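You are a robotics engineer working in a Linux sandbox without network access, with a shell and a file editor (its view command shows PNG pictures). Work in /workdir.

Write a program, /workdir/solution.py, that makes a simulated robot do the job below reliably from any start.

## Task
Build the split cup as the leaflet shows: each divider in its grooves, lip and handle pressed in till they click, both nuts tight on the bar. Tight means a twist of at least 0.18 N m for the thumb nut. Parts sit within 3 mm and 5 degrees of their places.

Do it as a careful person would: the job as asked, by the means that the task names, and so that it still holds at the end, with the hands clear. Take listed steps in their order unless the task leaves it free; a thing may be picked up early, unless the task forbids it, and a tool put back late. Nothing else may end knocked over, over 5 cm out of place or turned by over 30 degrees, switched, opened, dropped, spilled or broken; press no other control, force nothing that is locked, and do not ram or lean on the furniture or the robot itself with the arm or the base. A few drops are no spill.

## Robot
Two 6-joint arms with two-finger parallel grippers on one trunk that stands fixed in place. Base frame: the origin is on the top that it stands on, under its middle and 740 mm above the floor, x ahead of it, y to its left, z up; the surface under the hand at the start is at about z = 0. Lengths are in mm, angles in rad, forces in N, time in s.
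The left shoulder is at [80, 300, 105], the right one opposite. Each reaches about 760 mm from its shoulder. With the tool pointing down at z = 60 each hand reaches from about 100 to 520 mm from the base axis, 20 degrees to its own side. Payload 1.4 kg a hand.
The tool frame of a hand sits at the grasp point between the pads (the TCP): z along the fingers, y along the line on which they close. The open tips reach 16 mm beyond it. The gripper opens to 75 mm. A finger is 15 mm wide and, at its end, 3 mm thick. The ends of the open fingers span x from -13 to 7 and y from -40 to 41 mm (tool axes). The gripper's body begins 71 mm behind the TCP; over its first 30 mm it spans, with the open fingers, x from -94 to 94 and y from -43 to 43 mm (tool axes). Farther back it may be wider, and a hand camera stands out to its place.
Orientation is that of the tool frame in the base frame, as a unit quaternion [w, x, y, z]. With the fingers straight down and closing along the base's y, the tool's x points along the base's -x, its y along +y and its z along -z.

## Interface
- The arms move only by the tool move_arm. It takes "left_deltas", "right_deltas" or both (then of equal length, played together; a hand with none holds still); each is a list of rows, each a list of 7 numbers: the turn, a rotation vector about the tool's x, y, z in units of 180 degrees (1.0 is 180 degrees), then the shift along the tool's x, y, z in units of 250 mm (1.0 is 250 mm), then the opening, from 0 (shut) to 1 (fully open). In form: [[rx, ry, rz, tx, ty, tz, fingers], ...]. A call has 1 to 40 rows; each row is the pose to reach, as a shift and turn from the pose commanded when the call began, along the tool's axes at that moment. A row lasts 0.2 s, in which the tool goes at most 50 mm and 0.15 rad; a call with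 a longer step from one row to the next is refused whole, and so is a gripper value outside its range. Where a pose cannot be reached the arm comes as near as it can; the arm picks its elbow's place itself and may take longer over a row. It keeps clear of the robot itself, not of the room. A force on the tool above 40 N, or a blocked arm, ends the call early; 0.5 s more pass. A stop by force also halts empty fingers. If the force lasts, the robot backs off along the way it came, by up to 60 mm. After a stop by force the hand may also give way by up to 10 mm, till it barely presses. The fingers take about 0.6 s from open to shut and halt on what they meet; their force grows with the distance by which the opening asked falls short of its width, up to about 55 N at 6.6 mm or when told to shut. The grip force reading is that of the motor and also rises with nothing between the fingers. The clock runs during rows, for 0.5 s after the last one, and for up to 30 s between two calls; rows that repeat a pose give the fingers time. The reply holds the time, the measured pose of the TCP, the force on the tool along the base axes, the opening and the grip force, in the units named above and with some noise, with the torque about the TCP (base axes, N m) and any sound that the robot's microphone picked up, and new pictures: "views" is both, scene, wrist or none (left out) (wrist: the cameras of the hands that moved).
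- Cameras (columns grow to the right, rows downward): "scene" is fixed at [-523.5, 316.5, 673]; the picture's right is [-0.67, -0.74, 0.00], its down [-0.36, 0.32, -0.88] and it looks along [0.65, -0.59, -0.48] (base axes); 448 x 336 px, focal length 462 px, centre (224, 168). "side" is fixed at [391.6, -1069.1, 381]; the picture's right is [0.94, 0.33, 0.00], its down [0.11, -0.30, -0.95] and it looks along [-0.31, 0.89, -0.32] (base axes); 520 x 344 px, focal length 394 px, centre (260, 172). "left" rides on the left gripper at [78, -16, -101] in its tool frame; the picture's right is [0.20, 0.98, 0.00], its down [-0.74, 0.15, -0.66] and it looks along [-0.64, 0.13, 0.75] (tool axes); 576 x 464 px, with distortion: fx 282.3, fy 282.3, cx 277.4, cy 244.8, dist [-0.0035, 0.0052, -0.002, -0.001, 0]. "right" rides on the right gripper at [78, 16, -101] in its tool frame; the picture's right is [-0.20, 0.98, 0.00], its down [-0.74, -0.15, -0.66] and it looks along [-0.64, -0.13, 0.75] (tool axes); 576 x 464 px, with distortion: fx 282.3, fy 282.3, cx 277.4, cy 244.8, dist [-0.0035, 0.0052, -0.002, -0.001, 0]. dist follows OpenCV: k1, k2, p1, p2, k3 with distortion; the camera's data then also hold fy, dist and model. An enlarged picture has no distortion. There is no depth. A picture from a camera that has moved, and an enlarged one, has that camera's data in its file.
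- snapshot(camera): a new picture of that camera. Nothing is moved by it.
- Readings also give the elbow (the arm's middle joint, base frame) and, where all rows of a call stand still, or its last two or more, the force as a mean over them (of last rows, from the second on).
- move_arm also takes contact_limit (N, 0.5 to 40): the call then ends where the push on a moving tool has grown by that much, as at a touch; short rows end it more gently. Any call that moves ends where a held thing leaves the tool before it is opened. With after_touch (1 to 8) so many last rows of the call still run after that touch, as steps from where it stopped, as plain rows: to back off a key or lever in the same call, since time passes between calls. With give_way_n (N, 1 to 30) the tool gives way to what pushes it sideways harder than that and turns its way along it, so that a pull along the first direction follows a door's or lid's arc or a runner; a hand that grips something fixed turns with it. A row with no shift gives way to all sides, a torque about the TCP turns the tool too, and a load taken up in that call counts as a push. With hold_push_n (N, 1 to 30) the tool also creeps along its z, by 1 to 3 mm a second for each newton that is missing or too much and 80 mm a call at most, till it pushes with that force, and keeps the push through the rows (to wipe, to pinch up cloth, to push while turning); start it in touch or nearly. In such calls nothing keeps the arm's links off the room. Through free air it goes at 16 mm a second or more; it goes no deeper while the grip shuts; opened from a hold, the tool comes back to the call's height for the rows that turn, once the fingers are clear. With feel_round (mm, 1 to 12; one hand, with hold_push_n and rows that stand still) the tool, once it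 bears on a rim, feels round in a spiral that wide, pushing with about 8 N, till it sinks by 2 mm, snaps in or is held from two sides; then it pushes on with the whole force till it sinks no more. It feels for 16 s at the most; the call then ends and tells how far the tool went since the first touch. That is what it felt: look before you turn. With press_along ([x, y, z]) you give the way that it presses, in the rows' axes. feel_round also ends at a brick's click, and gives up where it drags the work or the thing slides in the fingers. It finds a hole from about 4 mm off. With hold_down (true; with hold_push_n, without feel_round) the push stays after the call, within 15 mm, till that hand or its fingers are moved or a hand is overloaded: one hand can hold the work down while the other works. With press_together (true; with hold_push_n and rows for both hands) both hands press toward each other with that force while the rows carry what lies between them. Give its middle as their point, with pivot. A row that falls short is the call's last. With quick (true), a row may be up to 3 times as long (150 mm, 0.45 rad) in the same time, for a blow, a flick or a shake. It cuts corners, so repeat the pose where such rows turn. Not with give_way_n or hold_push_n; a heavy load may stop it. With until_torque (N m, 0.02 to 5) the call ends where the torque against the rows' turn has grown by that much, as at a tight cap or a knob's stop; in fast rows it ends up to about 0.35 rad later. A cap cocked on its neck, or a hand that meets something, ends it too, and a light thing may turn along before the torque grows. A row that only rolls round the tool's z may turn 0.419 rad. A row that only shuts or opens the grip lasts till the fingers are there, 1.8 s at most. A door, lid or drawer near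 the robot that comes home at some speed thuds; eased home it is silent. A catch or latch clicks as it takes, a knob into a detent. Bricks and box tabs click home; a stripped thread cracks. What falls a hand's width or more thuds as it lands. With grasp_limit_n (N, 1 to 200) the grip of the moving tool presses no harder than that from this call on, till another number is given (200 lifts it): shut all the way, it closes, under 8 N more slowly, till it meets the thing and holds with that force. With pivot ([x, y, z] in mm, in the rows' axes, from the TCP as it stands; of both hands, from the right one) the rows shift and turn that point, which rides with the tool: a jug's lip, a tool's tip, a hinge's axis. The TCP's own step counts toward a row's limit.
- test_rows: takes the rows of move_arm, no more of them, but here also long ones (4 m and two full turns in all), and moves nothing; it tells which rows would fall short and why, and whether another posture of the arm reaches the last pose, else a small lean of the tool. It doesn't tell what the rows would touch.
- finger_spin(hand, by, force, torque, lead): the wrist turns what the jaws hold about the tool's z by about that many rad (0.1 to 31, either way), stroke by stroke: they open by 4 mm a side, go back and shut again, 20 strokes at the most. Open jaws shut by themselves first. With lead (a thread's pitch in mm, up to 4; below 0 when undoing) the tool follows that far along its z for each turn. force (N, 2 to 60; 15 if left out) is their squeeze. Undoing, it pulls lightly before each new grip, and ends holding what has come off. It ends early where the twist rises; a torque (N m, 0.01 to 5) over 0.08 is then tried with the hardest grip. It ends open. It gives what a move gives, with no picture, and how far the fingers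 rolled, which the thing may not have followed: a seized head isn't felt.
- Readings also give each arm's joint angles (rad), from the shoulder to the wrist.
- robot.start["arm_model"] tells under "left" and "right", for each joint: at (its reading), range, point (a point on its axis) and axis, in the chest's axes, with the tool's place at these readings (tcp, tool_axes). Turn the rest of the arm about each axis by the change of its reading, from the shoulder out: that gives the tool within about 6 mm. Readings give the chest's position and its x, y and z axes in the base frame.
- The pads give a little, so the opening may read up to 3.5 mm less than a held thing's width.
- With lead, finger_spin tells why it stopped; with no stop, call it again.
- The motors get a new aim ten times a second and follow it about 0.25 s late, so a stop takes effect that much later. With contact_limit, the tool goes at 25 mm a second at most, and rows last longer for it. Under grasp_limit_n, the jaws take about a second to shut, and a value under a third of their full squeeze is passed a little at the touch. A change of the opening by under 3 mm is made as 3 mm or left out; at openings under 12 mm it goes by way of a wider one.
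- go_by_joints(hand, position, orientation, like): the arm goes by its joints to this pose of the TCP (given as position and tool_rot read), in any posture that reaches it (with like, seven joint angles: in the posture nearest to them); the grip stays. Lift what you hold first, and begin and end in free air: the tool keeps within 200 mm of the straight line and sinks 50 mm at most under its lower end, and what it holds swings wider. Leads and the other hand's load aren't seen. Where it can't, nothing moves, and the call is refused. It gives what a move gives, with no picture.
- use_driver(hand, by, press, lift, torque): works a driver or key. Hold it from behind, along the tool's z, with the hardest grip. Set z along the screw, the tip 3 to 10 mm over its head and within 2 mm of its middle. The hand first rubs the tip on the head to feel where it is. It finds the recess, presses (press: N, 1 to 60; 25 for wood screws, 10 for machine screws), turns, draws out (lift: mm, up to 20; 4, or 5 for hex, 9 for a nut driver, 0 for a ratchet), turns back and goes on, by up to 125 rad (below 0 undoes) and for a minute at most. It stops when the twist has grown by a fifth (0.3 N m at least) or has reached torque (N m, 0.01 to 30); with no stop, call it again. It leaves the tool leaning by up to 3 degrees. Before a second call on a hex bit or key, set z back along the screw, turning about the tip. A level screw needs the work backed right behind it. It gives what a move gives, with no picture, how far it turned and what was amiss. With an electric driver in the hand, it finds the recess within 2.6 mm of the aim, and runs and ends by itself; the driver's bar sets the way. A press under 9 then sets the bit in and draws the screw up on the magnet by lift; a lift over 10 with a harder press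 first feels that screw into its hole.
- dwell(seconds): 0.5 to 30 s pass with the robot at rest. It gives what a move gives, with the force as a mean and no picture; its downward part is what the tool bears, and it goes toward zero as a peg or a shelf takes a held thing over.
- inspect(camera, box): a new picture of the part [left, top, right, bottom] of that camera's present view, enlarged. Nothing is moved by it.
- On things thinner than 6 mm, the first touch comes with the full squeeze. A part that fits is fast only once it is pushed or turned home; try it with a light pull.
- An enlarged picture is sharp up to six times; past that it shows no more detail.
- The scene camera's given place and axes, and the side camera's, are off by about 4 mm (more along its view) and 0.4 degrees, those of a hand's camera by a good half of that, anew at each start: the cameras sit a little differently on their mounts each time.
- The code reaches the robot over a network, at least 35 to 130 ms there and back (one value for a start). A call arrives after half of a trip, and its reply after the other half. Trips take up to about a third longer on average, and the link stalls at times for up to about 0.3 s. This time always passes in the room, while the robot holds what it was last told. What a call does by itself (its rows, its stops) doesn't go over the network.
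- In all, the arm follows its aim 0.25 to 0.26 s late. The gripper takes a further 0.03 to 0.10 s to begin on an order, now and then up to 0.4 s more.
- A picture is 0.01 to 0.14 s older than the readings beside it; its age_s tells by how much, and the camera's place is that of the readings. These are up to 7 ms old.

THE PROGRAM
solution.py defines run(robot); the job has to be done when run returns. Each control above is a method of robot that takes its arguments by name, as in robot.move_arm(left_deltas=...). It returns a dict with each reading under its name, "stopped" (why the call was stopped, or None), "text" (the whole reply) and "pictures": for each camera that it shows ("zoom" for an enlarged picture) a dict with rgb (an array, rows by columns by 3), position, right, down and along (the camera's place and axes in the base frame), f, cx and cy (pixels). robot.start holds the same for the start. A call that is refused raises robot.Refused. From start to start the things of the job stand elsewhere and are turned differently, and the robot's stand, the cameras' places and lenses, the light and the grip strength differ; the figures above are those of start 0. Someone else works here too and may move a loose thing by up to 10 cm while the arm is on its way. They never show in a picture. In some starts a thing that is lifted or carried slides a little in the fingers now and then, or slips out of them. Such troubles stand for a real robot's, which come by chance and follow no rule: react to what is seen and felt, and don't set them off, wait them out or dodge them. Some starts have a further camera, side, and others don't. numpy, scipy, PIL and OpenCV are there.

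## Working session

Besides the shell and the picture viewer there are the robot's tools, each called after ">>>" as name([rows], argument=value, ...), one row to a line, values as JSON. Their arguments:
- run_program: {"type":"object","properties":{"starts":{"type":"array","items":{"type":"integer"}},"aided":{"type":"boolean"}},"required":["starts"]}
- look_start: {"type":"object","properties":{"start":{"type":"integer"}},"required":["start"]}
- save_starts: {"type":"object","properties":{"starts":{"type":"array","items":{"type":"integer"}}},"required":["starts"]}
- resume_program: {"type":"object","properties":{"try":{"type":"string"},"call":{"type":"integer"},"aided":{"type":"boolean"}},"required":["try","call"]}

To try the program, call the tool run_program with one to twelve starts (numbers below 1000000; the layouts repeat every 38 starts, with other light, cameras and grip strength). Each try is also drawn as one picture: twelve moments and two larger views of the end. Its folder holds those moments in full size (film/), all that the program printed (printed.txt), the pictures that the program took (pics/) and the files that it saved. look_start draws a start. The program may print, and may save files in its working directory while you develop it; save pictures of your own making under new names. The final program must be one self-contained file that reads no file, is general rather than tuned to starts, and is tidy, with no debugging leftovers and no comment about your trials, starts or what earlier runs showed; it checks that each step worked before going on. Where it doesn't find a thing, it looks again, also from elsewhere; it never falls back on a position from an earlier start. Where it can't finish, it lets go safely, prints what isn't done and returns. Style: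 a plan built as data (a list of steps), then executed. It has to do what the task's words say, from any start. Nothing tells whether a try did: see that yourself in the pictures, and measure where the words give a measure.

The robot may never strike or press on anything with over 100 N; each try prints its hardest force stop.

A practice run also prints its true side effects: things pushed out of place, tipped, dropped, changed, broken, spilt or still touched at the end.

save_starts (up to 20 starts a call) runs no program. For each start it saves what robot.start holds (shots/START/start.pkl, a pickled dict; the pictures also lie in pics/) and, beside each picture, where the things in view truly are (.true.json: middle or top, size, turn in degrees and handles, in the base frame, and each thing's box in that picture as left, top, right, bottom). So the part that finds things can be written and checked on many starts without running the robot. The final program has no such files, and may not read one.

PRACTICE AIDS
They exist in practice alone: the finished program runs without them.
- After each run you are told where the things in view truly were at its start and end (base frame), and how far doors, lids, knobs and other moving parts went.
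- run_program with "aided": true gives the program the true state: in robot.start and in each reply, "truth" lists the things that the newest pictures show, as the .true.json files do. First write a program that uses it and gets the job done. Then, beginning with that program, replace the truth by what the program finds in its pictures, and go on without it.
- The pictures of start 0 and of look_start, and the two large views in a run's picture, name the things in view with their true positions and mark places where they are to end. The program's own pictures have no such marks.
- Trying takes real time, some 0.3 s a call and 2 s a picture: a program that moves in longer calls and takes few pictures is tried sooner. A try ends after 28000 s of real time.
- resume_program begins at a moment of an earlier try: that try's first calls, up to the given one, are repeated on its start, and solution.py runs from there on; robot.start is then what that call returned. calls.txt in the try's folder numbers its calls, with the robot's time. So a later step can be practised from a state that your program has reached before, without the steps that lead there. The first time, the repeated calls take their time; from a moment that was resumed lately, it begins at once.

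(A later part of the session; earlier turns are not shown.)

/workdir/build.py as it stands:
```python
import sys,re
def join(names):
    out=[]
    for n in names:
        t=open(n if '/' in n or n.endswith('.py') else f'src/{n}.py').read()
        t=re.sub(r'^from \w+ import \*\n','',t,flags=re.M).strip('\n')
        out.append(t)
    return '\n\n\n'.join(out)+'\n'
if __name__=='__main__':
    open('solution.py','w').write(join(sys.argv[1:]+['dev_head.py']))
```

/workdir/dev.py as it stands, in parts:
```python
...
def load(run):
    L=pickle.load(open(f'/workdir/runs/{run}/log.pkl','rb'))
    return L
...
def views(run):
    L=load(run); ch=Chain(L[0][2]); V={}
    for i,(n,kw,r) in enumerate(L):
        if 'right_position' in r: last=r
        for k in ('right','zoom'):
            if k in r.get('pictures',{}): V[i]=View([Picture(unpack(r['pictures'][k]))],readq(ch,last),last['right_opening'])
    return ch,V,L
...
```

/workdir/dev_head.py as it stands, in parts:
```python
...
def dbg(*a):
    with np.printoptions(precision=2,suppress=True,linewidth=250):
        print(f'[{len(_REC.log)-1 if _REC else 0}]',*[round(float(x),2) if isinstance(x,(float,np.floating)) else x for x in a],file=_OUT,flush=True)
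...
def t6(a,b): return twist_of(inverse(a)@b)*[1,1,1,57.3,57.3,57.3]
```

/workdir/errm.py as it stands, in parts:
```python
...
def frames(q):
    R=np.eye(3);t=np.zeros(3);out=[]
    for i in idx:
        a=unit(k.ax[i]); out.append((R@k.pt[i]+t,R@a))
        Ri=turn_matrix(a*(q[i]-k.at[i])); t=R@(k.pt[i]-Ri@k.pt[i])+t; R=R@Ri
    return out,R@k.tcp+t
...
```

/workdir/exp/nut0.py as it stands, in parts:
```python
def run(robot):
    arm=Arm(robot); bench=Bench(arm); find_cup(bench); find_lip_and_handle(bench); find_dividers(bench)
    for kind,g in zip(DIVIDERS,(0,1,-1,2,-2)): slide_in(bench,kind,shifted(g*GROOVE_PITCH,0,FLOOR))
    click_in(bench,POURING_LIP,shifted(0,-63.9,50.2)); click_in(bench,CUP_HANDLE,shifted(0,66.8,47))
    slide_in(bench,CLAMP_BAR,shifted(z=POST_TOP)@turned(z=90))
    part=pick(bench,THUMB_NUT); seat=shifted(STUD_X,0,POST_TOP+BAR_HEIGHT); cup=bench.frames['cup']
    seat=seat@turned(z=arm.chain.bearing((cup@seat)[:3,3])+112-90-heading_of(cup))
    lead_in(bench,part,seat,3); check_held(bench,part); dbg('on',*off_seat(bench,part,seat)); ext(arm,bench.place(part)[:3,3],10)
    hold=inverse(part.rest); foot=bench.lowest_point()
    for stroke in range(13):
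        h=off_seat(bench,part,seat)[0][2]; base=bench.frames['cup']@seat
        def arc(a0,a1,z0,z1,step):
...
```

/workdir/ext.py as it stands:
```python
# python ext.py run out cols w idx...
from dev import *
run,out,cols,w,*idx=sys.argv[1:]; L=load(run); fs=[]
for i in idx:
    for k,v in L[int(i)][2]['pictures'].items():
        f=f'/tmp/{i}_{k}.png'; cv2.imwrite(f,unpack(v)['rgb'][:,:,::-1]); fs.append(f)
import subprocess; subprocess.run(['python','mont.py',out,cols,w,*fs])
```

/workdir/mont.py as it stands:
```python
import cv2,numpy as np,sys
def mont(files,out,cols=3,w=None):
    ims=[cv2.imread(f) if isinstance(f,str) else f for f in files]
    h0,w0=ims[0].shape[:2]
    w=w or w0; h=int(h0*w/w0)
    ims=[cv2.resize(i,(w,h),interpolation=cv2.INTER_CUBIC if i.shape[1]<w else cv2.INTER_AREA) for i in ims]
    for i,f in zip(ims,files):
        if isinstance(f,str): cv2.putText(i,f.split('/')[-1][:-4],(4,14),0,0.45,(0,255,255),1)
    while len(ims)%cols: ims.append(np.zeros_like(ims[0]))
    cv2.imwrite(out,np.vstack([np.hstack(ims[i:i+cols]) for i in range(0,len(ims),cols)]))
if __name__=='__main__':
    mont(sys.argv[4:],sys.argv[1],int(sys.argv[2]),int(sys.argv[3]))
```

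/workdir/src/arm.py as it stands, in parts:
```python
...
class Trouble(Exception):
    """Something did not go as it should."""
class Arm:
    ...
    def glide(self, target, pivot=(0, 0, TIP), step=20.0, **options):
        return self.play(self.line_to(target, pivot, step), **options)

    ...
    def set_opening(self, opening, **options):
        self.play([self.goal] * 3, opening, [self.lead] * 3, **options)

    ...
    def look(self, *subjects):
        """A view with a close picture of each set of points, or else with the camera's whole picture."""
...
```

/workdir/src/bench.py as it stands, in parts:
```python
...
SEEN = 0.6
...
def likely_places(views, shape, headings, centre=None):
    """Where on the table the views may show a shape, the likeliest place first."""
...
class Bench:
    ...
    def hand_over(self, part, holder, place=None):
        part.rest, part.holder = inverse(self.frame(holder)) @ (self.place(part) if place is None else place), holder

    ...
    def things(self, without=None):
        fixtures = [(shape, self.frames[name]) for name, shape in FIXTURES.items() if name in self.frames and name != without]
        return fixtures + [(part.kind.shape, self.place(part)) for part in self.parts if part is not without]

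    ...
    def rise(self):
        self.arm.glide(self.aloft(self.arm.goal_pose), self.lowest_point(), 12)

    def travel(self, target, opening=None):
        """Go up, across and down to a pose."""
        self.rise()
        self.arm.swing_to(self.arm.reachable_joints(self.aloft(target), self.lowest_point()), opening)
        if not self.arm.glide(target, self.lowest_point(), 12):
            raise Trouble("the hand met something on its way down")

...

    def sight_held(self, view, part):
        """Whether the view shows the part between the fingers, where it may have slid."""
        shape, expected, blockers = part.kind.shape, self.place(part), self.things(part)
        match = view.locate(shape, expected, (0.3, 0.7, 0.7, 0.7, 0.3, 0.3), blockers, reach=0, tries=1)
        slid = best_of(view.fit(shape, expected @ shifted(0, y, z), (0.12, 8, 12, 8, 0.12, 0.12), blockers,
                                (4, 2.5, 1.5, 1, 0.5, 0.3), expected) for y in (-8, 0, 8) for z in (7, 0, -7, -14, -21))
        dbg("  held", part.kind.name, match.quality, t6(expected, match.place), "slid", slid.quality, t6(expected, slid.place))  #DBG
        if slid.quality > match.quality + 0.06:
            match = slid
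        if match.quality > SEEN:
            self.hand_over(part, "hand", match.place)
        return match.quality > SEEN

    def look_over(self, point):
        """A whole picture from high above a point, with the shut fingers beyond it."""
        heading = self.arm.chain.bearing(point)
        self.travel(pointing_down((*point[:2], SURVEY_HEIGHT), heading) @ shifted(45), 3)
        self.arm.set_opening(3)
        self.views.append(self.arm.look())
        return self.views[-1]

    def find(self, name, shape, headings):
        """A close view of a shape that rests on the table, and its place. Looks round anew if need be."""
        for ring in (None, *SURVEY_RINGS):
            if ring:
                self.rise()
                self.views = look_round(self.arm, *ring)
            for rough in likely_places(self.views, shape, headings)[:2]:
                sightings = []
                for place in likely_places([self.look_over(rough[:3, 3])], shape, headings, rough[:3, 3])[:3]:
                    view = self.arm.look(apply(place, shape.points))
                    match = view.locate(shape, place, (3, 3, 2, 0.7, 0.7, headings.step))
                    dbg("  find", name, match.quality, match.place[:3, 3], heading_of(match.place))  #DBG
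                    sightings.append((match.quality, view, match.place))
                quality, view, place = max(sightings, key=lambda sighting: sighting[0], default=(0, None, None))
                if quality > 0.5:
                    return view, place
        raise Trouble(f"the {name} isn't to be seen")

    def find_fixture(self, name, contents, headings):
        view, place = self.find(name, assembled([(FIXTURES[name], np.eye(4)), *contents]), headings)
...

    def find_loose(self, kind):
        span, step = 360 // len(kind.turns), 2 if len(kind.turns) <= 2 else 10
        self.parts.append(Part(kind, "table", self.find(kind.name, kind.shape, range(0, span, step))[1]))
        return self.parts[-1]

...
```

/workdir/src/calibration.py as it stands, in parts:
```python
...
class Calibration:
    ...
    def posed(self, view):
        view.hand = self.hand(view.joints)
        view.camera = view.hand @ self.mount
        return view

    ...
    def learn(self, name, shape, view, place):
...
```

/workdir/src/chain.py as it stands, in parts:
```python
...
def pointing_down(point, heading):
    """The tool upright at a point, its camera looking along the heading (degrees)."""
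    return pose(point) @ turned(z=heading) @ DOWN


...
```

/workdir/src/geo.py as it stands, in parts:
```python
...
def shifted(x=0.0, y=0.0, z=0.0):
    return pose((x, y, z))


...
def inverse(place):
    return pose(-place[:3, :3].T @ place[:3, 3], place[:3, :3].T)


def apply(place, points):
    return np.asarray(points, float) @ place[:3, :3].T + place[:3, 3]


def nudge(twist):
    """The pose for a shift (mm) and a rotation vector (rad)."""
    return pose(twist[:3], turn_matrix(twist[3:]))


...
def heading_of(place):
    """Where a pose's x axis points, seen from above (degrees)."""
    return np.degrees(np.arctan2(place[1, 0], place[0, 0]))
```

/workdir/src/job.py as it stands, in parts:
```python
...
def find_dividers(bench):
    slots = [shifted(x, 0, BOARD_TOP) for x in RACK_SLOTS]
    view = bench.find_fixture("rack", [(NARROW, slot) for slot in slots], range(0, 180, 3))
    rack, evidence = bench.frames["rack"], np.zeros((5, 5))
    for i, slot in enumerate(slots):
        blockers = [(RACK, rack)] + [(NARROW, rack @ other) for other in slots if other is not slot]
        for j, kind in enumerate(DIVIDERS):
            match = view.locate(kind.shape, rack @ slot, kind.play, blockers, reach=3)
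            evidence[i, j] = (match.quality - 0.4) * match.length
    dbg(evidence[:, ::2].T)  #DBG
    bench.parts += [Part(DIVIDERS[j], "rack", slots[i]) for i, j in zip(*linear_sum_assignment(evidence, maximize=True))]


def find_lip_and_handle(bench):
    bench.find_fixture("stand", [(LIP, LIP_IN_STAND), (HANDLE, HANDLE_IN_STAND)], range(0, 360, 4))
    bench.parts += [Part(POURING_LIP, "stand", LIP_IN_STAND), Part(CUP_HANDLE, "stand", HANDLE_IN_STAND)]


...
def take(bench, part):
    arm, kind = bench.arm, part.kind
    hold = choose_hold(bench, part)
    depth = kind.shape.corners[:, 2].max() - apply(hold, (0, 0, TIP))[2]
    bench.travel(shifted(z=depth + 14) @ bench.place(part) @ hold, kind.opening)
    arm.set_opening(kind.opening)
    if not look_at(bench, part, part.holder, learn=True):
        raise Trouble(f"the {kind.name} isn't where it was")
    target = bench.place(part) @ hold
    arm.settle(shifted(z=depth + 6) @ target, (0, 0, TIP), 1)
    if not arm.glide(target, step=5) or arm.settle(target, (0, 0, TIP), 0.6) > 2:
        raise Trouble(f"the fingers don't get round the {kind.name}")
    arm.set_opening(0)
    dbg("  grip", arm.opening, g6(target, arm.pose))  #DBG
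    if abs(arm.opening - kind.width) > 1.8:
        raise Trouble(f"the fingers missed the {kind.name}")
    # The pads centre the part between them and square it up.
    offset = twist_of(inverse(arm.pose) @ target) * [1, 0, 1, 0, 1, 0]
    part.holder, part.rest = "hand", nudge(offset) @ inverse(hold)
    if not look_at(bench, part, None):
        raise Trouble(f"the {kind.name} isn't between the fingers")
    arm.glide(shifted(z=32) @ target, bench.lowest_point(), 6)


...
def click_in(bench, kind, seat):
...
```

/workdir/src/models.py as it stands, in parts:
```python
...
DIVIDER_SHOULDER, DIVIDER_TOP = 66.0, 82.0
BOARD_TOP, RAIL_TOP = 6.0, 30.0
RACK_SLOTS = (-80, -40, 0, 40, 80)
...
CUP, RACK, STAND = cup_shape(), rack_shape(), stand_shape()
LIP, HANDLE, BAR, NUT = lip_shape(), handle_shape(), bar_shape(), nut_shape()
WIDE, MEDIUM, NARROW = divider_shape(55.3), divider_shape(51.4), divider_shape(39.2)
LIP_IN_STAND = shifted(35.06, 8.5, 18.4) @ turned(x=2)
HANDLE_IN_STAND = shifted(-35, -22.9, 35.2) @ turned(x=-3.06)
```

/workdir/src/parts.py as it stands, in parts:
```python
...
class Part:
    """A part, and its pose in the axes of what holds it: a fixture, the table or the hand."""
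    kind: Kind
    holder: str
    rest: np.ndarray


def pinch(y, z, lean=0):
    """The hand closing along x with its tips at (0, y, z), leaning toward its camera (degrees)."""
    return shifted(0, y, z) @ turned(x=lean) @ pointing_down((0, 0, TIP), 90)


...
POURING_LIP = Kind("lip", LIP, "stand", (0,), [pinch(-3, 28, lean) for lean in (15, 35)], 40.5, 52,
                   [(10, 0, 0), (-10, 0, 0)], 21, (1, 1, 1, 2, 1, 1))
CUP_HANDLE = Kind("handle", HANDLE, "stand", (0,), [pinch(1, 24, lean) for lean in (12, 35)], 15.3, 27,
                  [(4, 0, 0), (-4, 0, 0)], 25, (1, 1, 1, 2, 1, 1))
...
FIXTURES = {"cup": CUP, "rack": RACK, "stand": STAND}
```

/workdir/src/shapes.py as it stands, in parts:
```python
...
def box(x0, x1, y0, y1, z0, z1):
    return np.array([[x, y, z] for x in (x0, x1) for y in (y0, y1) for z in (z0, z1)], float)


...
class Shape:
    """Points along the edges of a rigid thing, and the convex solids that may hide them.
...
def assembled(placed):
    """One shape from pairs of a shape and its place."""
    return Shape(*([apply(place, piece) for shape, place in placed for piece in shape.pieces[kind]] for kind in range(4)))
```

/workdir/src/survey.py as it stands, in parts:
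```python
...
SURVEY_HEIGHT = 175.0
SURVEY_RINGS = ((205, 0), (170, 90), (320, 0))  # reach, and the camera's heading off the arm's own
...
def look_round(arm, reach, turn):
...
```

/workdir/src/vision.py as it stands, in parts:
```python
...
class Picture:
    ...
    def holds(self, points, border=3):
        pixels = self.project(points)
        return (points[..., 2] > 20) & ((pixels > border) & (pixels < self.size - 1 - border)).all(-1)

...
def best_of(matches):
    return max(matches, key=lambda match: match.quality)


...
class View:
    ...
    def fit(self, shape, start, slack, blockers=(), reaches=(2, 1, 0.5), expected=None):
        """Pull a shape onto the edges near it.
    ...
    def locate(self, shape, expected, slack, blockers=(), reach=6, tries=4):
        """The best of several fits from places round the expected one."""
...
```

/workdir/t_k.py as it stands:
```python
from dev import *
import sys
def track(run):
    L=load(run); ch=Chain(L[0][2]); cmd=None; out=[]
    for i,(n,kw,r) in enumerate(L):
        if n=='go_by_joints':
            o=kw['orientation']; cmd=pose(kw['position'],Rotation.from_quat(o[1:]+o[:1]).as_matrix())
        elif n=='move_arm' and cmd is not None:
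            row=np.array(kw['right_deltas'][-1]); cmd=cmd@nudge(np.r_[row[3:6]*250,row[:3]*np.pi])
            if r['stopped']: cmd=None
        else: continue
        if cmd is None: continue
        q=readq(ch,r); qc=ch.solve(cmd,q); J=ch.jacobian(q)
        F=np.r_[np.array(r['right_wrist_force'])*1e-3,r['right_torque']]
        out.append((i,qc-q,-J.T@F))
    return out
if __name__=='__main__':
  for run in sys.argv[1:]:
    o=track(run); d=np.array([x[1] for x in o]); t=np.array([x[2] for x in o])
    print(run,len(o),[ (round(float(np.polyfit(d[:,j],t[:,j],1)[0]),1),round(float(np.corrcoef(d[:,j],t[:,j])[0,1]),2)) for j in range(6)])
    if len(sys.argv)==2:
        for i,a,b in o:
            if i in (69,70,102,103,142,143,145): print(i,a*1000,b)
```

View /workdir/pics/a.png

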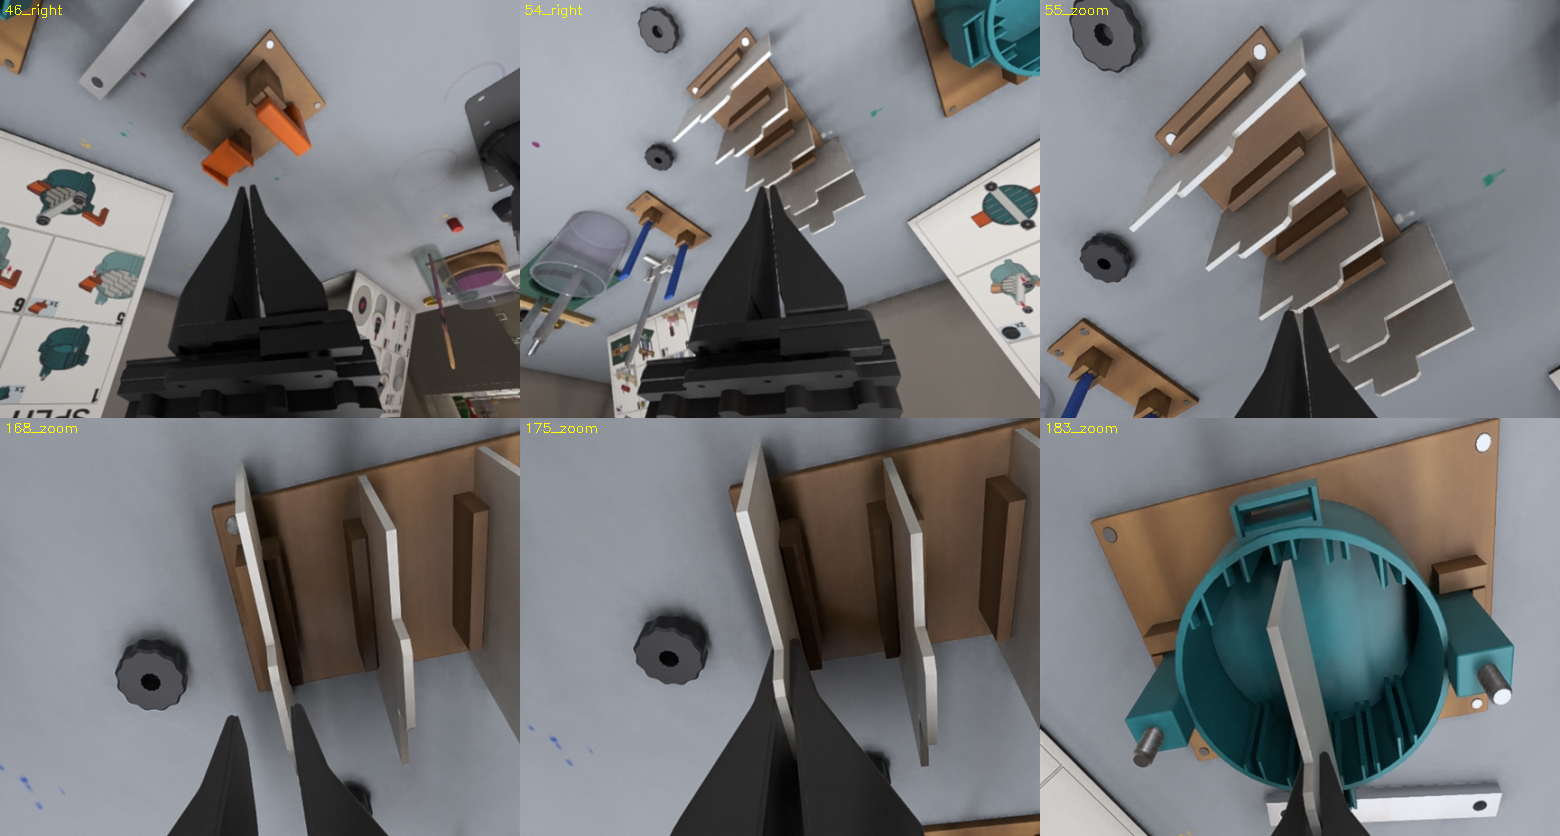

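```bash
cd /workdir && cat > ed.py <<'E'
def sub(f,*pairs):
    p=f if '/' in f or f.endswith('.py') else f'/workdir/src/{f}.py'; t=open(p).read()
    for a,b in zip(pairs[::2],pairs[1::2]):
        assert t.count(a)>=1,(f,a)
        t=t.replace(a,b)
    open(p,'w').write(t)
def cut(f,start,end,new):
    p=f'/workdir/src/{f}.py'; t=open(p).read(); a=t.index(start); b=t.index(end,a+1) if end else len(t)
    open(p,'w').write(t[:a]+new+t[b:])
E
python - <<'E'
from ed import *
sub('models','LIP_IN_STAND =','''FULL_RACK = Shape(RACK.pieces[0], blocks=[box(x - 3, x + 3, -half, half, BOARD_TOP, BOARD_TOP + top) for x in RACK_SLOTS
                                          for half, top in ((56, DIVIDER_SHOULDER), (16, DIVIDER_TOP))])
LIP_IN_STAND =''')
open('src/models.py','a').write("FULL_STAND = assembled([(STAND, np.eye(4)), (LIP, LIP_IN_STAND), (HANDLE, HANDLE_IN_STAND)])\n")
cut('bench','    def sight_held','    def find_loose','''    def sight_held(self, view, part):
        """Whether the view shows the part between the fingers, where it may have slid."""
        shape, expected, blockers = part.kind.shape, self.arm.pose @ part.gripped, self.things(part)
        firm, loose = (0.3, 0.7, 0.7, 0.7, 0.3, 0.3), (0.12, 8, 12, 8, 0.12, 0.12)
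        match = view.locate(shape, expected, firm, blockers, reach=0, tries=1)
        slid = best_of(view.fit(shape, expected @ shifted(0, y, z), loose, blockers, (4, 2.5, 1.5, 1, 0.5), expected)
                       for y in (-8, 0, 8) for z in (7, 0, -7, -14, -21))
        slid = view.fit(shape, slid.place, loose, blockers, (1, 0.5, 0.3), expected)
        dbg("  held", part.kind.name, match.quality, t6(expected, match.place), "slid", slid.quality, t6(expected, slid.place))  #DBG
        if slid.quality > max(match.quality + 0.06, SEEN):
            match, part.gripped = slid, inverse(self.arm.pose) @ slid.place
            dbg("  SLID")  #DBG
        if match.quality > SEEN:
            self.hand_over(part, "hand", match.place)
        return match.quality > SEEN

    def look_over(self, place, turn):
        """A whole picture from high over a place, along its x axis turned by that much (degrees) or the other way."""
        bearing = self.arm.chain.bearing(place[:3, 3])
        heading = bearing + (heading_of(place) + turn - bearing + 90) % 180 - 90
        self.travel(pointing_down((*place[:2, 3], SURVEY_HEIGHT), heading) @ shifted(30), 3)
        self.arm.set_opening(3)
        self.views.append(self.arm.look())
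        return self.views[-1]

    def find(self, name, shape, headings):
        """A close view of a shape that rests on the table, and its place. Looks round anew if need be."""
        across = 90 * (np.ptp(shape.corners[:, 0]) > np.ptp(shape.corners[:, 1]))
        for ring in (None, *SURVEY_RINGS):
            if ring:
                self.rise()
                self.views = look_round(self.arm, *ring)
            for rough in likely_places(self.views, shape, headings)[:2]:
                sightings = []
                for place in likely_places([self.look_over(rough, across)], shape, headings, rough[:3, 3])[:2]:
                    view = self.arm.look(apply(place, shape.corners))
                    match = view.locate(shape, place, (3, 3, 2, 0.7, 0.7, headings.step))
                    in_view = view.pictures[0].holds(apply(inverse(view.camera) @ match.place, shape.points)).mean()
                    dbg("  find", name, match.quality, in_view, match.place[:3, 3], heading_of(match.place))  #DBG
                    sightings.append((match.quality * in_view, view, match.place))
                quality, view, place = max(sightings, key=lambda sighting: sighting[0], default=(0, None, None))
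                if quality > SEEN:
                    return view, place
        raise Trouble(f"the {name} isn't to be seen")

    def find_fixture(self, name, filled, headings):
        view, place = self.find(name, filled, headings)
        seen = inverse(view.camera) @ place
        self.arm.calibration.learn(name, FIXTURES[name], view, place)
        self.frames[name] = self.arm.calibration.posed(view).camera @ seen
        return view

''')
sub('parts','''    rest: np.ndarray
''','''    rest: np.ndarray
    gripped: np.ndarray = None  # its pose in the hand when it was taken, or last slid
''')
sub('job','[(NARROW, slot) for slot in slots], range','FULL_RACK, range','[(LIP, LIP_IN_STAND), (HANDLE, HANDLE_IN_STAND)], range','FULL_STAND, range',
'''    part.holder, part.rest = "hand", nudge(offset) @ inverse(hold)
''','''    part.holder = "hand"
    part.rest = part.gripped = nudge(offset) @ inverse(hold)
''','''    arm.glide(shifted(z=32)''','''    part.gripped = part.rest
    arm.glide(shifted(z=32)''')
E
python build.py $(cat LIB) exp/nut0.py
```

```text
(no output)
```

>>> run_program(starts=[1], aided=true)

```text
start 1: the program ran to its end; ended at 468 s after 375 calls; force stops 0; side effects: none; picture: runs/013_start1/film.png
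truly, at the start (base frame, mm): narrow divider middle [254.0, -425.0, 47.0], turned -90.0 degrees; medium divider middle [374.0, -425.0, 47.0], turned -90.0 degrees; wide divider middle [336.0, -425.0, 47.0], turned -90.0 degrees; medium divider middle [216.0, -425.0, 47.0], turned -90.0 degrees; narrow divider middle [294.0, -425.0, 47.0], turned -90.0 degrees; clamp bar middle [273.0, -68.0, 6.0], turned -98.0 degrees; thumb nut middle [230.0, -545.0, 8.0], turned -63.0 degrees; thumb nut middle [159.0, -443.0, 8.0], turned -104.0 degrees; cup handle middle [231.0, 50.0, 42.0], turned -90.0 degrees; pouring lip middle [301.0, 48.0, 39.0], turned -90.0 degrees; scraper middle [278.0, -630.0, 61.0], turned -90.0 degrees; scraper middle [338.0, -630.0, 61.0], turned -90.0 degrees; beaker middle [253.0, -730.0, 45.0], turned -90.0 degrees; flat stick middle [235.0, 505.0, 109.0], turned 180.0 degrees; drip glass middle [218.0, 505.0, 50.0], turned -90.0 degrees; paddle middle [363.0, -730.0, 83.0], turned -90.0 degrees
truly, at the end (base frame, mm): narrow divider middle [333.0, -199.0, 51.0], turned 90.0 degrees; medium divider middle [276.0, -199.0, 51.0], turned 90.0 degrees; wide divider middle [295.0, -199.0, 51.0], turned 90.0 degrees; medium divider middle [314.0, -199.0, 51.0], turned 90.0 degrees; narrow divider middle [257.0, -199.0, 51.0], turned 90.0 degrees; clamp bar middle [273.0, -68.0, 6.0], turned -98.0 degrees; thumb nut middle [230.0, -545.0, 8.0], turned -63.0 degrees; thumb nut middle [159.0, -443.0, 8.0], turned -104.0 degrees; cup handle middle [231.0, 50.0, 42.0], turned -90.0 degrees; pouring lip middle [295.0, -273.0, 71.0], turned -90.0 degrees; split cup middle [295.0, -196.0, 59.0], turned -90.0 degrees; flat stick middle [235.0, 505.0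, 109.0], turned 180.0 degrees; drip glass middle [218.0, 505.0, 50.0], turned -90.0 degrees; spout cap middle [153.0, 435.0, 11.0], turned -90.0 degrees; leaflet middle [567.0, -125.0, 133.0], turned -76.0 degrees; spout middle [78.0, 450.0, 26.0], turned -90.0 degrees
Traceback (most recent call last):
  File "solution.py", line 1421, in run
    try: _run(_REC)
         ~~~~^^^^^^
  File "solution.py", line 1367, in run
    click_in(bench,POURING_LIP,shifted(0,-63.9,50.2)); click_in(bench,CUP_HANDLE,shifted(0,66.8,47))
                                                       ~~~~~~~~^^^^^^^^^^^^^^^^^^^^^^^^^^^^^^^^^^^^^
  File "solution.py", line 1349, in click_in
    arm, part = bench.arm, pick(bench, kind)
                           ~~~~^^^^^^^^^^^^^
  File "solution.py", line 1329, in pick
    take(bench, part)
    ~~~~^^^^^^^^^^^^^
  File "solution.py", line 1256, in take
    raise Trouble(f"the fingers missed the {kind.name}")
<run_path>.Trouble: the fingers missed the handle

cpu 28 calls 376 pictures 97
```

```bash
cd /workdir && cut -c1-180 runs/013_start1/debug.txt | grep -v -e settle -e 'fixture cup' -e '\] cup ' | head -130
```

```text
[5] mount 0.96
[48]   find stand 0.9 1.0 [283.1   53.37   0.18] 0.16
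[49]   find stand 0.44 1.0 [288.07  54.01  -0.8 ] 0.18
[56]   find rack 0.83 1.0 [ 311.05 -424.22    0.53] -0.43
[57]   find rack 0.43 1.0 [ 340.49 -424.44    0.63] -0.29
[57] [[ 60.99  20.12  52.64 204.34  97.09]
 [183.47  24.85  57.45 133.16 188.17]
 [ 50.09 162.21 138.58  80.89  51.02]]
[57]   holds [2.02 0.16] heading -90.46
[63]   fixture rack 0.77 [ 0.47 -0.89 -0.19 -0.38  0.14  0.1 ]
[63]   resting wide divider 0.88 [ 0.23  0.47  0.41  0.26  1.08 -0.02]
[70]   grip 1.7 [-0.18 -0.76  0.19  0.07  0.15 -0.08]
[71]   held wide divider 0.87 [ 0.05  0.52  0.22 -0.03 -0.1  -0.09] slid 0.88 [ 0.01  0.64  0.08 -0.01 -0.06 -0.03]
[79]   held wide divider 0.93 [-0.2  -0.04  0.08 -0.02  0.16  0.05] slid 0.93 [-0.18 -0.08  0.09 -0.04  0.14  0.03]
[90]   held wide divider 0.93 [-0.19  0.03  0.1   0.04  0.16  0.06] slid 0.92 [-0.17 -0.04  0.09 -0.    0.13  0.03]
[90]   lined up 0.71 [ 0.46  0.03 71.77] [ 0.04 -0.06  0.26]
[98]   held wide divider 0.94 [-0.2   0.05  0.08  0.05  0.16  0.06] slid 0.94 [-0.18  0.03  0.11  0.05  0.14  0.04]
[98]   lined up 0.99 [-0.79  0.34 68.64] [0.09 0.03 0.15]
[108]   held wide divider 0.93 [-0.2   0.07  0.11  0.07  0.16  0.06] slid 0.93 [-0.18  0.05  0.13  0.07  0.14  0.04]
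[108]   lined up 0.81 [ 0.69 -0.15 68.61] [-0.01 -0.07 -0.11]
[113]   held wide divider 0.94 [-0.18  0.08  0.11  0.08  0.16  0.05] slid 0.93 [-0.16  0.06  0.16  0.08  0.14  0.03]
[113]   lined up 0.56 [ 0.35 -0.25 68.85] [ 0.09 -0.22  0.15]
[114]   entered [-0.79 -0.29 56.45] [-0.06 -0.06  0.07] [-4.9 -3.2 -3.2]
[115]   down [-0.86  0.85  0.47] [-0.04  0.1   0.07] [0.3 0.  2.7]
[116]   pressed 5 [-1.14  0.35  0.24] [-0.13  0.18  0.07] [1.3 0.8 4.8]
[122]   resting wide divider 0.77 [-0.47  0.58  0.58  0.18  0.13  0.03]
[122]   SEATED wide divider True [-0.47  0.58  0.58] [0.18 0.13 0.03]
[122]   holds [ inf 0.05] heading -90.34
[129]   fixture rack 0.84 [ 0.19 -0.05  0.41 -0.09 -0.28  0.03]
[129]   resting medium divider 0.91 [ 0.12  0.86  0.84  0.36  1.36 -0.09]
[136]   grip 1.7 [ 0.25 -0.24 -0.72 -0.18  0.13  0.08]
[137]   held medium divider 0.94 [ 0.08  0.1  -0.02  0.13 -0.17 -0.06] slid 0.94 [ 0.04  0.14 -0.28  0.05 -0.1  -0.02]
[145]   held medium divider 0.94 [-0.23 -0.04  0.03 -0.    0.22  0.02] slid 0.94 [-0.2  -0.06  0.04 -0.    0.18  0.01]
[154]   held medium divider 0.93 [-0.25  0.05  0.09  0.08  0.22  0.03] slid 0.93 [-0.22  0.03  0.1   0.08  0.18  0.01]
[154]   lined up 0.63 [ 0.06  0.6  71.66] [0.07 0.12 0.16]
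[161]   held medium divider 0.94 [-0.25  0.02  0.13  0.06  0.21  0.03] slid 0.94 [-0.23  0.01  0.14  0.07  0.18  0.01]
[161]   lined up 0.6 [ 0.45 -0.39 68.77] [ 0.01 -0.2   0.  ]
[162]   entered [-0.28 -0.24 57.54] [-0.07 -0.12  0.25] [6.7 1.8 4.3]
[163]   down [-0.28  1.09  0.77] [-0.13 -0.04  0.16] [0.6 0.7 2.4]
[164]   pressed 5 [-0.81  1.79  0.49] [0.26 0.21 0.1 ] [2.6 0.9 6.5]
[170]   resting medium divider 0.86 [-0.48  0.45  0.64  0.17  0.14  0.02]
[170]   SEATED medium divider True [-0.47  0.44  0.64] [0.17 0.14 0.02]
[170]   holds [1.88 0.2 ] heading -90.27
[177]   fixture rack 0.76 [-0.31  0.19 -0.4   0.01  0.29  0.14]
[177]   resting medium divider 0.9 [ 0.28  0.6   0.56  0.26 -1.56 -0.05]
[180]   grip 1.7 [ 0.41 -0.06 -0.67  0.05  0.26  0.08]
[181]   held medium divider 0.95 [-0.06 -0.22  0.05 -0.09 -0.01 -0.06] slid 0.96 [-0.05 -0.14 -0.03 -0.07 -0.01 -0.04]
[189]   held medium divider 0.93 [-0.11 -0.1   0.12 -0.05  0.06  0.02] slid 0.93 [-0.09 -0.13  0.09 -0.09  0.05  0.01]
[197]   held medium divider 0.93 [-0.09 -0.03  0.12 -0.01  0.05  0.02] slid 0.93 [-0.08 -0.04  0.12 -0.01  0.05  0.01]
[197]   lined up 0.31 [ 0.05 -0.07 72.01] [ 0.15 -0.07  0.27]
[200]   held medium divider 0.94 [-0.1  -0.    0.09  0.02  0.06  0.02] slid 0.94 [-0.09 -0.01  0.08  0.01  0.05  0.01]
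[200]   lined up 0.41 [-0.13 -0.16 68.52] [ 0.15 -0.01  0.27]
[201]   entered [ 0.18 -0.46 57.38] [0.07 0.06 0.27] [0.7 0.5 1.4]
[202]   down [-0.43  1.02  0.82] [ 0.18 -0.16  0.27] [-5.6 -3.   0.5]
[203]   pressed 5 [-0.87  0.98  0.77] [0.25 0.08 0.19] [-0.1  0.4  4.3]
[209]   resting medium divider 0.85 [-0.2  -0.02  1.09  0.22  0.35  0.05]
[209]   SEATED medium divider True [-0.2  -0.03  1.09] [0.22 0.35 0.05]
[209]   holds [2.44 0.09] heading -90.15
[216]   fixture rack 0.77 [ 0.39  0.81  0.27  0.24 -0.24  0.02]
[216]   resting narrow divider 0.92 [ 0.12  0.52  0.69 -0.02 -1.38 -0.07]
[225]   grip 1.7 [ 0.34 -0.28  1.62 -0.23 -0.38 -0.02]
[226]   held narrow divider 0.96 [ 0.12 -0.03  0.17 -0.16 -0.17 -0.02] slid 0.95 [ 0.03 -0.29 -0.1  -0.46 -0.07 -0.02]
[234]   held narrow divider 0.93 [-0.27 -0.18  0.17 -0.06  0.21  0.01] slid 0.93 [-0.24 -0.16  0.18 -0.03  0.17  0.01]
[242]   held narrow divider 0.93 [-0.27 -0.1   0.19  0.01  0.21  0.02] slid 0.93 [-0.23 -0.1   0.18  0.01  0.17  0.02]
[242]   lined up 0.6 [ 0.22  0.54 71.84] [-0.09 -0.12  0.06]
[248]   held narrow divider 0.93 [-0.28 -0.07  0.16  0.    0.21  0.05] slid 0.94 [-0.24 -0.09  0.15  0.    0.17  0.02]
[248]   lined up 0.57 [-0.43  0.24 68.51] [-0.15 -0.05  0.12]
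[249]   entered [-0.07  0.03 57.94] [0.15 0.12 0.13] [1.1 1.  0.4]
[250]   down [0.11 0.83 0.03] [0.01 0.28 0.05] [-0.5 -0.4  0.7]
[251]   pressed 5 [-0.35  1.08 -0.15] [ 0.25  0.36 -0.1 ] [3.2 2.2 5.3]
[257]   resting narrow divider 0.86 [ 0.18 -0.27  0.7  -0.17  0.11 -0.16]
[257]   SEATED narrow divider True [ 0.19 -0.27  0.7 ] [-0.17  0.1  -0.16]
[257]   holds [2.19 0.12] heading -90.16
[264]   fixture rack 0.77 [-0.3  -0.52 -0.1  -0.12  0.1  -0.17]
[264]   resting narrow divider 0.88 [ 0.14  0.5   0.46  0.11 -1.39 -0.05]
[272]   grip 1.7 [ 0.58 -0.09 -0.63  0.14 -0.15 -0.15]
[273]   held narrow divider 0.96 [ 0.04 -0.7   0.27 -0.27 -0.05  0.  ] slid 0.97 [-0.01 -0.91  0.5  -0.32 -0.03 -0.02]
[281]   held narrow divider 0.92 [-0.19 -0.31  0.21 -0.14  0.13 -0.04] slid 0.92 [-0.18 -0.29  0.23 -0.12  0.11 -0.03]
[291]   held narrow divider 0.92 [-0.19 -0.2   0.3  -0.    0.11 -0.01] slid 0.91 [-0.18 -0.2   0.33  0.02  0.09 -0.02]
[291]   lined up 0.54 [ 0.25 -0.24 72.02] [ 0.14 -0.06 -0.33]
[295]   held narrow divider 0.93 [-0.19 -0.19  0.28  0.    0.09  0.  ] slid 0.93 [-0.17 -0.2   0.32  0.01  0.08 -0.01]
[295]   lined up 0.39 [ 0.36 -0.06 68.09] [ 0.12 -0.03 -0.04]
[296]   entered [-0.28 -0.31 56.81] [-0.04  0.12  0.04] [1.  1.1 0.7]
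[297]   down [-0.05  0.19  0.12] [-0.02 -0.03 -0.04] [-0.2  0.6  2.1]
[298]   pressed 5 [-0.48  0.16 -0.06] [-0.03  0.29 -0.04] [-0.3  0.1  3.8]
[304]   resting narrow divider 0.82 [-0.25  0.21  0.84  0.13  0.16  0.  ]
[304]   SEATED narrow divider True [-0.25  0.21  0.84] [0.13 0.16 0.  ]
[304]   holds [0.03 1.03] heading 90.15
[310]   fixture stand 0.92 [ 0.04  0.36  0.43  0.09  0.08 -0.1 ]
[310]   resting lip 0.93 [ 0.1  -0.1  -0.04  0.16 -0.02 -0.1 ]
[315]   grip 40.1 [ 0.39  0.1  -1.36 -0.09  0.14  0.1 ]
[316]   held lip 0.94 [ 0.07 -1.08 -0.22 -0.27 -0.07 -0.03] slid 0.93 [ 0.01 -1.18 -0.17 -0.31 -0.01 -0.01]
[323]   held lip 0.86 [ 0.19  0.48 -0.1   0.38 -0.1  -0.19] slid 0.86 [ 0.05  0.37  0.01  0.38 -0.   -0.04]
[330]   held lip 0.88 [ 0.03  0.27  0.07  0.37 -0.04 -0.02] slid 0.88 [ 0.01  0.27  0.08  0.38 -0.01 -0.01]
[330]   lined up 1.06 [-0.4   0.95 26.7 ] [0.08 0.01 0.17]
[341]   held lip 0.86 [ 0.01  0.24  0.1   0.37 -0.02 -0.01] slid 0.86 [ 0.01  0.25  0.1   0.38 -0.01 -0.01]
[341]   lined up 1.16 [-0.19 -1.1  23.35] [-0.13  0.05 -0.23]
[350]   held lip 0.87 [ 0.02  0.22  0.11  0.37 -0.03 -0.03] slid 0.87 [ 0.    0.22  0.12  0.37 -0.01 -0.01]
[350]   lined up 0.45 [-0.05  0.44 23.77] [ 0.09 -0.05  0.03]
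[351]   entered [-0.5   0.48 11.55] [-0.01  0.33  0.16] [0.  1.  0.6]
[352]   down [0.02 0.6  1.1 ] [0.01 0.17 0.22] [ 0.5 -0.4  3.1]
[353]   pressed 8 [-0.28  0.17  0.8 ] [-0.    0.17  0.14] [ 0.9 -0.7  7.8]
[354]   eased 8 [0.07 0.37 1.17] [-0.06 -0.05  0.02] [ 4.5 -2.7  5. ]
[355]   pressed 14 [-0.31 -0.61  0.57] [-0.07 -0.05 -0.06] [ 1.8 -0.5 14.8]
[356]   eased 14 [ 0.07 -0.23  0.98] [ 0.24 -0.02 -0.21] [-1.2  0.   3. ]
[357]   >> {'heard': 'snap'}
[357]   pressed 20 [-0.94 -0.4  -0.73] [-0.24  0.58  0.1 ] [ 0.3 -2.4 22.4]
[358]   eased 20 [-0.22  0.09 -0.17] [0.07 0.1  0.13] [-1.8  0.3  1.2]
[363]   resting lip 0.9 [ 0.03 -0.24  0.05  0.21 -0.08 -0.03]
[363]   SEATED lip True [ 0.03 -0.24  0.05] [ 0.21 -0.08 -0.03]
[363]   holds [0.01 1.02] heading 90.08
[369]   fixture stand 0.82 [ 0.98 -0.29  0.3   0.08  0.05 -0.02]
[369]   resting handle 0.92 [ 0.26 -0.63  0.68 -0.28 -1.03 -0.19]
[375]   grip 23.1 [ 0.8  -0.17  0.7   0.06 -0.31  0.1 ]
```

```bash
cd /workdir && python - <<'E'
from ed import *
sub('parts','pinch(1, 24, lean)','pinch(1, 28.5, lean)')
sub('exp/nut0.py','; find_dividers(bench)','','    for kind,g in zip','    if 0:\n      for kind,g in zip','click_in(bench,POURING_LIP,shifted(0,-63.9,50.2)); ','')
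E
python build.py $(cat LIB) exp/nut0.py
```

```text
(no output)
```

>>> run_program(starts=[1], aided=true)

```text
start 1: the program ran to its end; ended at 145 s after 112 calls; force stops 1, the hardest at 40 N; side effects: none; picture: runs/014_start1/film.png
truly, at the start (base frame, mm): narrow divider middle [254.0, -425.0, 47.0], turned -90.0 degrees; medium divider middle [374.0, -425.0, 47.0], turned -90.0 degrees; wide divider middle [336.0, -425.0, 47.0], turned -90.0 degrees; medium divider middle [216.0, -425.0, 47.0], turned -90.0 degrees; narrow divider middle [294.0, -425.0, 47.0], turned -90.0 degrees; clamp bar middle [273.0, -68.0, 6.0], turned -98.0 degrees; thumb nut middle [230.0, -545.0, 8.0], turned -63.0 degrees; thumb nut middle [159.0, -443.0, 8.0], turned -104.0 degrees; cup handle middle [231.0, 50.0, 42.0], turned -90.0 degrees; pouring lip middle [301.0, 48.0, 39.0], turned -90.0 degrees; scraper middle [278.0, -630.0, 61.0], turned -90.0 degrees; scraper middle [338.0, -630.0, 61.0], turned -90.0 degrees; beaker middle [253.0, -730.0, 45.0], turned -90.0 degrees; flat stick middle [235.0, 505.0, 109.0], turned 180.0 degrees; drip glass middle [218.0, 505.0, 50.0], turned -90.0 degrees; paddle middle [363.0, -730.0, 83.0], turned -90.0 degrees
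truly, at the end (base frame, mm): narrow divider middle [254.0, -425.0, 47.0], turned -90.0 degrees; medium divider middle [374.0, -425.0, 47.0], turned -90.0 degrees; wide divider middle [336.0, -425.0, 47.0], turned -90.0 degrees; medium divider middle [216.0, -425.0, 47.0], turned -90.0 degrees; narrow divider middle [294.0, -425.0, 47.0], turned -90.0 degrees; clamp bar middle [273.0, -68.0, 6.0], turned -98.0 degrees; thumb nut middle [230.0, -545.0, 8.0], turned -63.0 degrees; thumb nut middle [159.0, -443.0, 8.0], turned -104.0 degrees; cup handle middle [296.0, -111.0, 55.0], turned -90.0 degrees; pouring lip middle [301.0, 48.0, 39.0], turned -90.0 degrees; split cup middle [295.0, -197.0, 59.0], turned -90.0 degrees; flat stick middle [235.0, 505.0, 109.0], turned 180.0 degrees; drip glass middle [218.0, 505.0, 50.0], turned -90.0 degrees; spout cap middle [153.0, 435.0, 11.0], turned -90.0 degrees; leaflet middle [567.0, -125.0, 133.0], turned -76.0 degrees; spout middle [78.0, 450.0, 26.0], turned -90.0 degrees
Traceback (most recent call last):
  File "solution.py", line 1422, in run
    try: _run(_REC)
         ~~~~^^^^^^
  File "solution.py", line 1369, in run
    slide_in(bench,CLAMP_BAR,shifted(z=POST_TOP)@turned(z=90))
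    ~~~~~~~~^^^^^^^^^^^^^^^^^^^^^^^^^^^^^^^^^^^^^^^^^^^^^^^^^^
  File "solution.py", line 1334, in slide_in
    part = pick(bench, kind)
  File "solution.py", line 1329, in pick
    take(bench, part)
    ~~~~^^^^^^^^^^^^^
  File "solution.py", line 1251, in take
    if not arm.glide(target, step=5) or arm.settle(target, (0, 0, TIP), 0.6) > 2:
                                        ~~~~~~~~~~^^^^^^^^^^^^^^^^^^^^^^^^^^
  File "solution.py", line 832, in settle
    self.play([goal], leads=[np.clip(self.lead + 0.8 * (goal - self.joints), -0.025, 0.025)])
    ~~~~~~~~~^^^^^^^^^^^^^^^^^^^^^^^^^^^^^^^^^^^^^^^^^^^^^^^^^^^^^^^^^^^^^^^^^^^^^^^^^^^^^^^^
  File "solution.py", line 790, in play
    reply = self.robot.move_arm(right_deltas=rows, **options)
  File "solution.py", line 1408, in call
    try: r=getattr(s._r,name)(**kw)
           ~~~~~~~~~~~~~~~~~~^^^^^^
Refused: row 1 steps farther than a row can; nothing moved

cpu 15 calls 113 pictures 35
```

```bash
cd /workdir && cut -c1-220 runs/014_start1/debug.txt | grep -v -e settle -e '\] cup ' | sed 's/  */ /g' | head -130
```

```text
[5] mount 0.96
[48] find stand 0.91 1.0 [282.94 53.83 0.22] 0.04
[49] find stand 0.43 1.0 [288.24 54.44 -0.82] -0.03
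[49] holds [0.01 1.02] heading 90.03
[55] fixture stand 0.9 [ 0.6 0.77 0.36 0.03 0.15 -0.08]
[55] resting handle 0.93 [ 0.27 -0.69 0.72 -0.32 -1.06 -0.18]
[60] grip 15.3 [ 0.72 0.73 0.37 0.06 -0.09 -0.17]
[61] held handle 0.99 [-0.08 0.16 0.1 -0.01 -0.03 0.08] slid 0.99 [-0. 0.87 -0.49 0.26 -0.01 0.03]
[68] held handle 0.89 [-0.16 0.3 -0.18 0.38 0.16 -0.05] slid 0.88 [-0.1 0.44 -0.3 0.46 0.06 -0.05]
[68] fixture cup 0.9 [-1.04 0.96 -0.24 0.12 -0.01 0.16]
[72] held handle 0.82 [-0.12 0.21 -0.12 0.34 0.09 -0.06] slid 0.82 [-0.06 0.4 -0.21 0.33 0.03 -0.04]
[72] fixture cup 0.89 [ 0.1 0.15 0.2 0.05 -0.05 0.06]
[72] lined up 0.32 [-0.23 -0.22 31.01] [-0.02 -0.15 -0.06]
[77] held handle 0.8 [-0.12 0.12 -0.05 0.34 0.07 -0.05] slid 0.81 [-0.04 0.41 -0.05 0.16 0.02 -0.02]
[77] fixture cup 0.88 [ 0.04 0.11 -0.24 -0.03 0.04 -0.03]
[77] lined up 0.62 [-0.52 -0.33 27.83] [-0.07 -0.15 0.14]
[78] entered [-0.59 0.02 16.88] [-0.07 0.02 0.08] [ 0.5 -0.1 0.9]
[79] down [-0.96 -0.16 1.32] [-0.06 -0.15 0.14] [ 1. -0.1 1.6]
[80] pressed 8 [-0.96 -0.8 0.76] [-0.22 0.02 -0.01] [-0.4 0.1 7.1]
[81] eased 8 [-0.88 -0.2 1.04] [-0.07 0.19 0.02] [-1.9 -1.7 0.7]
[82] >> {'heard': 'snap'}
[82] pressed 14 [-0.51 -0.93 -0.54] [-0.32 0.42 -0.04] [-3. -1. 11.8]
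[83] eased 14 [-0.11 -0.2 -0.19] [-0.16 0.27 -0.06] [2.9 2.2 3.8]
[88] fixture cup 0.9 [ 0.2 -1.13 0.02 0.04 -0.06 -0.1 ]
[88] resting handle 0.82 [-0.2 0.7 0.11 -0.25 -0.06 -0.3 ]
[88] SEATED handle True [-0.2 0.7 0.11] [-0.25 -0.06 -0.3 ]
[94] find bar 0.74 1.0 [289.91 -64.93 -1.21] 81.9
[95] find bar 0.41 1.0 [335.95 -81.75 -1.45] -0.09
[95] holds [ inf 13.34] heading -8.1
[100] resting bar 0.82 [ 2.87 -2.53 -2.47 -1.04 -1.08 -0.13]
[111] >> {'stopped': 'stopped in row 1 (right hand): the force on the tool passed its limit at 40 N (the readings are from after the stop); the commanded pose is now the measured one', 'stops so far': '1, the hardest a
```

```bash
cd /workdir && cat > t.py <<'E'
from dev import *
from t_k import track
L=load('014_start1')
T={i:a for i,a,b in track('014_start1')}
for i in range(98,112):
    r=L[i][2]
    if 'right_position' in r: print(i,r['right_position'],r['right_wrist_force'],r['right_torque'],T.get(i,0)*1000)
E
python t.py; python ext.py 014_start1 pics/a.png 3 520 93 94 100
```

```text
98 [269.7, -71.9, 75.6] [1.1, 2.3, 19.1] [-0.49, -0.69, -0.01] [ -3.42  72.13  48.85 -59.33  12.49  -1.64]
99 [269.6, -71.9, 75.5] [0.7, 1.0, 17.9] [-0.42, -0.57, 0.0] [ -2.96  70.96  49.55 -60.34  13.85  -1.14]
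101 [268.7, -72.4, 74.0] [-0.4, 1.3, 25.3] [-0.44, -0.93, -0.05] [ -3.83  80.68  70.99 -98.1   32.96   0.2 ]
102 [268.6, -72.9, 70.6] [-1.3, 3.5, 29.2] [-0.44, -1.16, -0.02] [  -9.79   99.3    82.19 -108.14   51.05   -3.32]
103 [268.6, -72.9, 70.6] [-3.1, 2.9, 28.8] [-0.46, -1.09, 0.0] [ -14.8    98.19   83.23 -109.52   52.42   -7.86]
104 [268.7, -73.0, 70.5] [-4.3, 2.8, 26.8] [-0.56, -1.0, -0.08] [ -20.33  104.37   75.98 -101.36   51.22  -10.63]
105 [268.7, -73.0, 70.6] [-3.7, 3.6, 28.1] [-0.56, -0.99, -0.11] [-22.13 105.57  73.93 -99.42  58.29 -12.03]
106 [268.8, -72.8, 70.7] [-5.8, 2.2, 28.0] [-0.55, -1.03, -0.05] [ -24.93  104.88   75.23 -100.02   58.29  -14.02]
107 [268.8, -72.8, 70.8] [-5.6, 2.7, 26.7] [-0.52, -0.98, -0.01] [-24.93 104.58  75.12 -99.93  63.9  -13.17]
108 [268.8, -72.8, 70.8] [-4.7, 2.6, 25.9] [-0.57, -0.98, -0.07] [-25.48 104.58  75.12 -99.93  63.9  -12.87]
109 [268.7, -72.7, 70.8] [-5.0, 2.6, 26.8] [-0.56, -0.99, -0.04] [ -25.64  102.97   76.8  -101.51   65.24  -10.49]
110 [268.2, -72.4, 70.5] [-3.8, 1.7, 33.9] [-0.49, -1.47, -0.06] [ -14.95  123.57   96.8  -143.68   61.16  -10.07]
111 [261.4, -73.7, 78.8] [-1.4, -1.6, 1.9] [-0.05, 0.18, 0.01] 0
```

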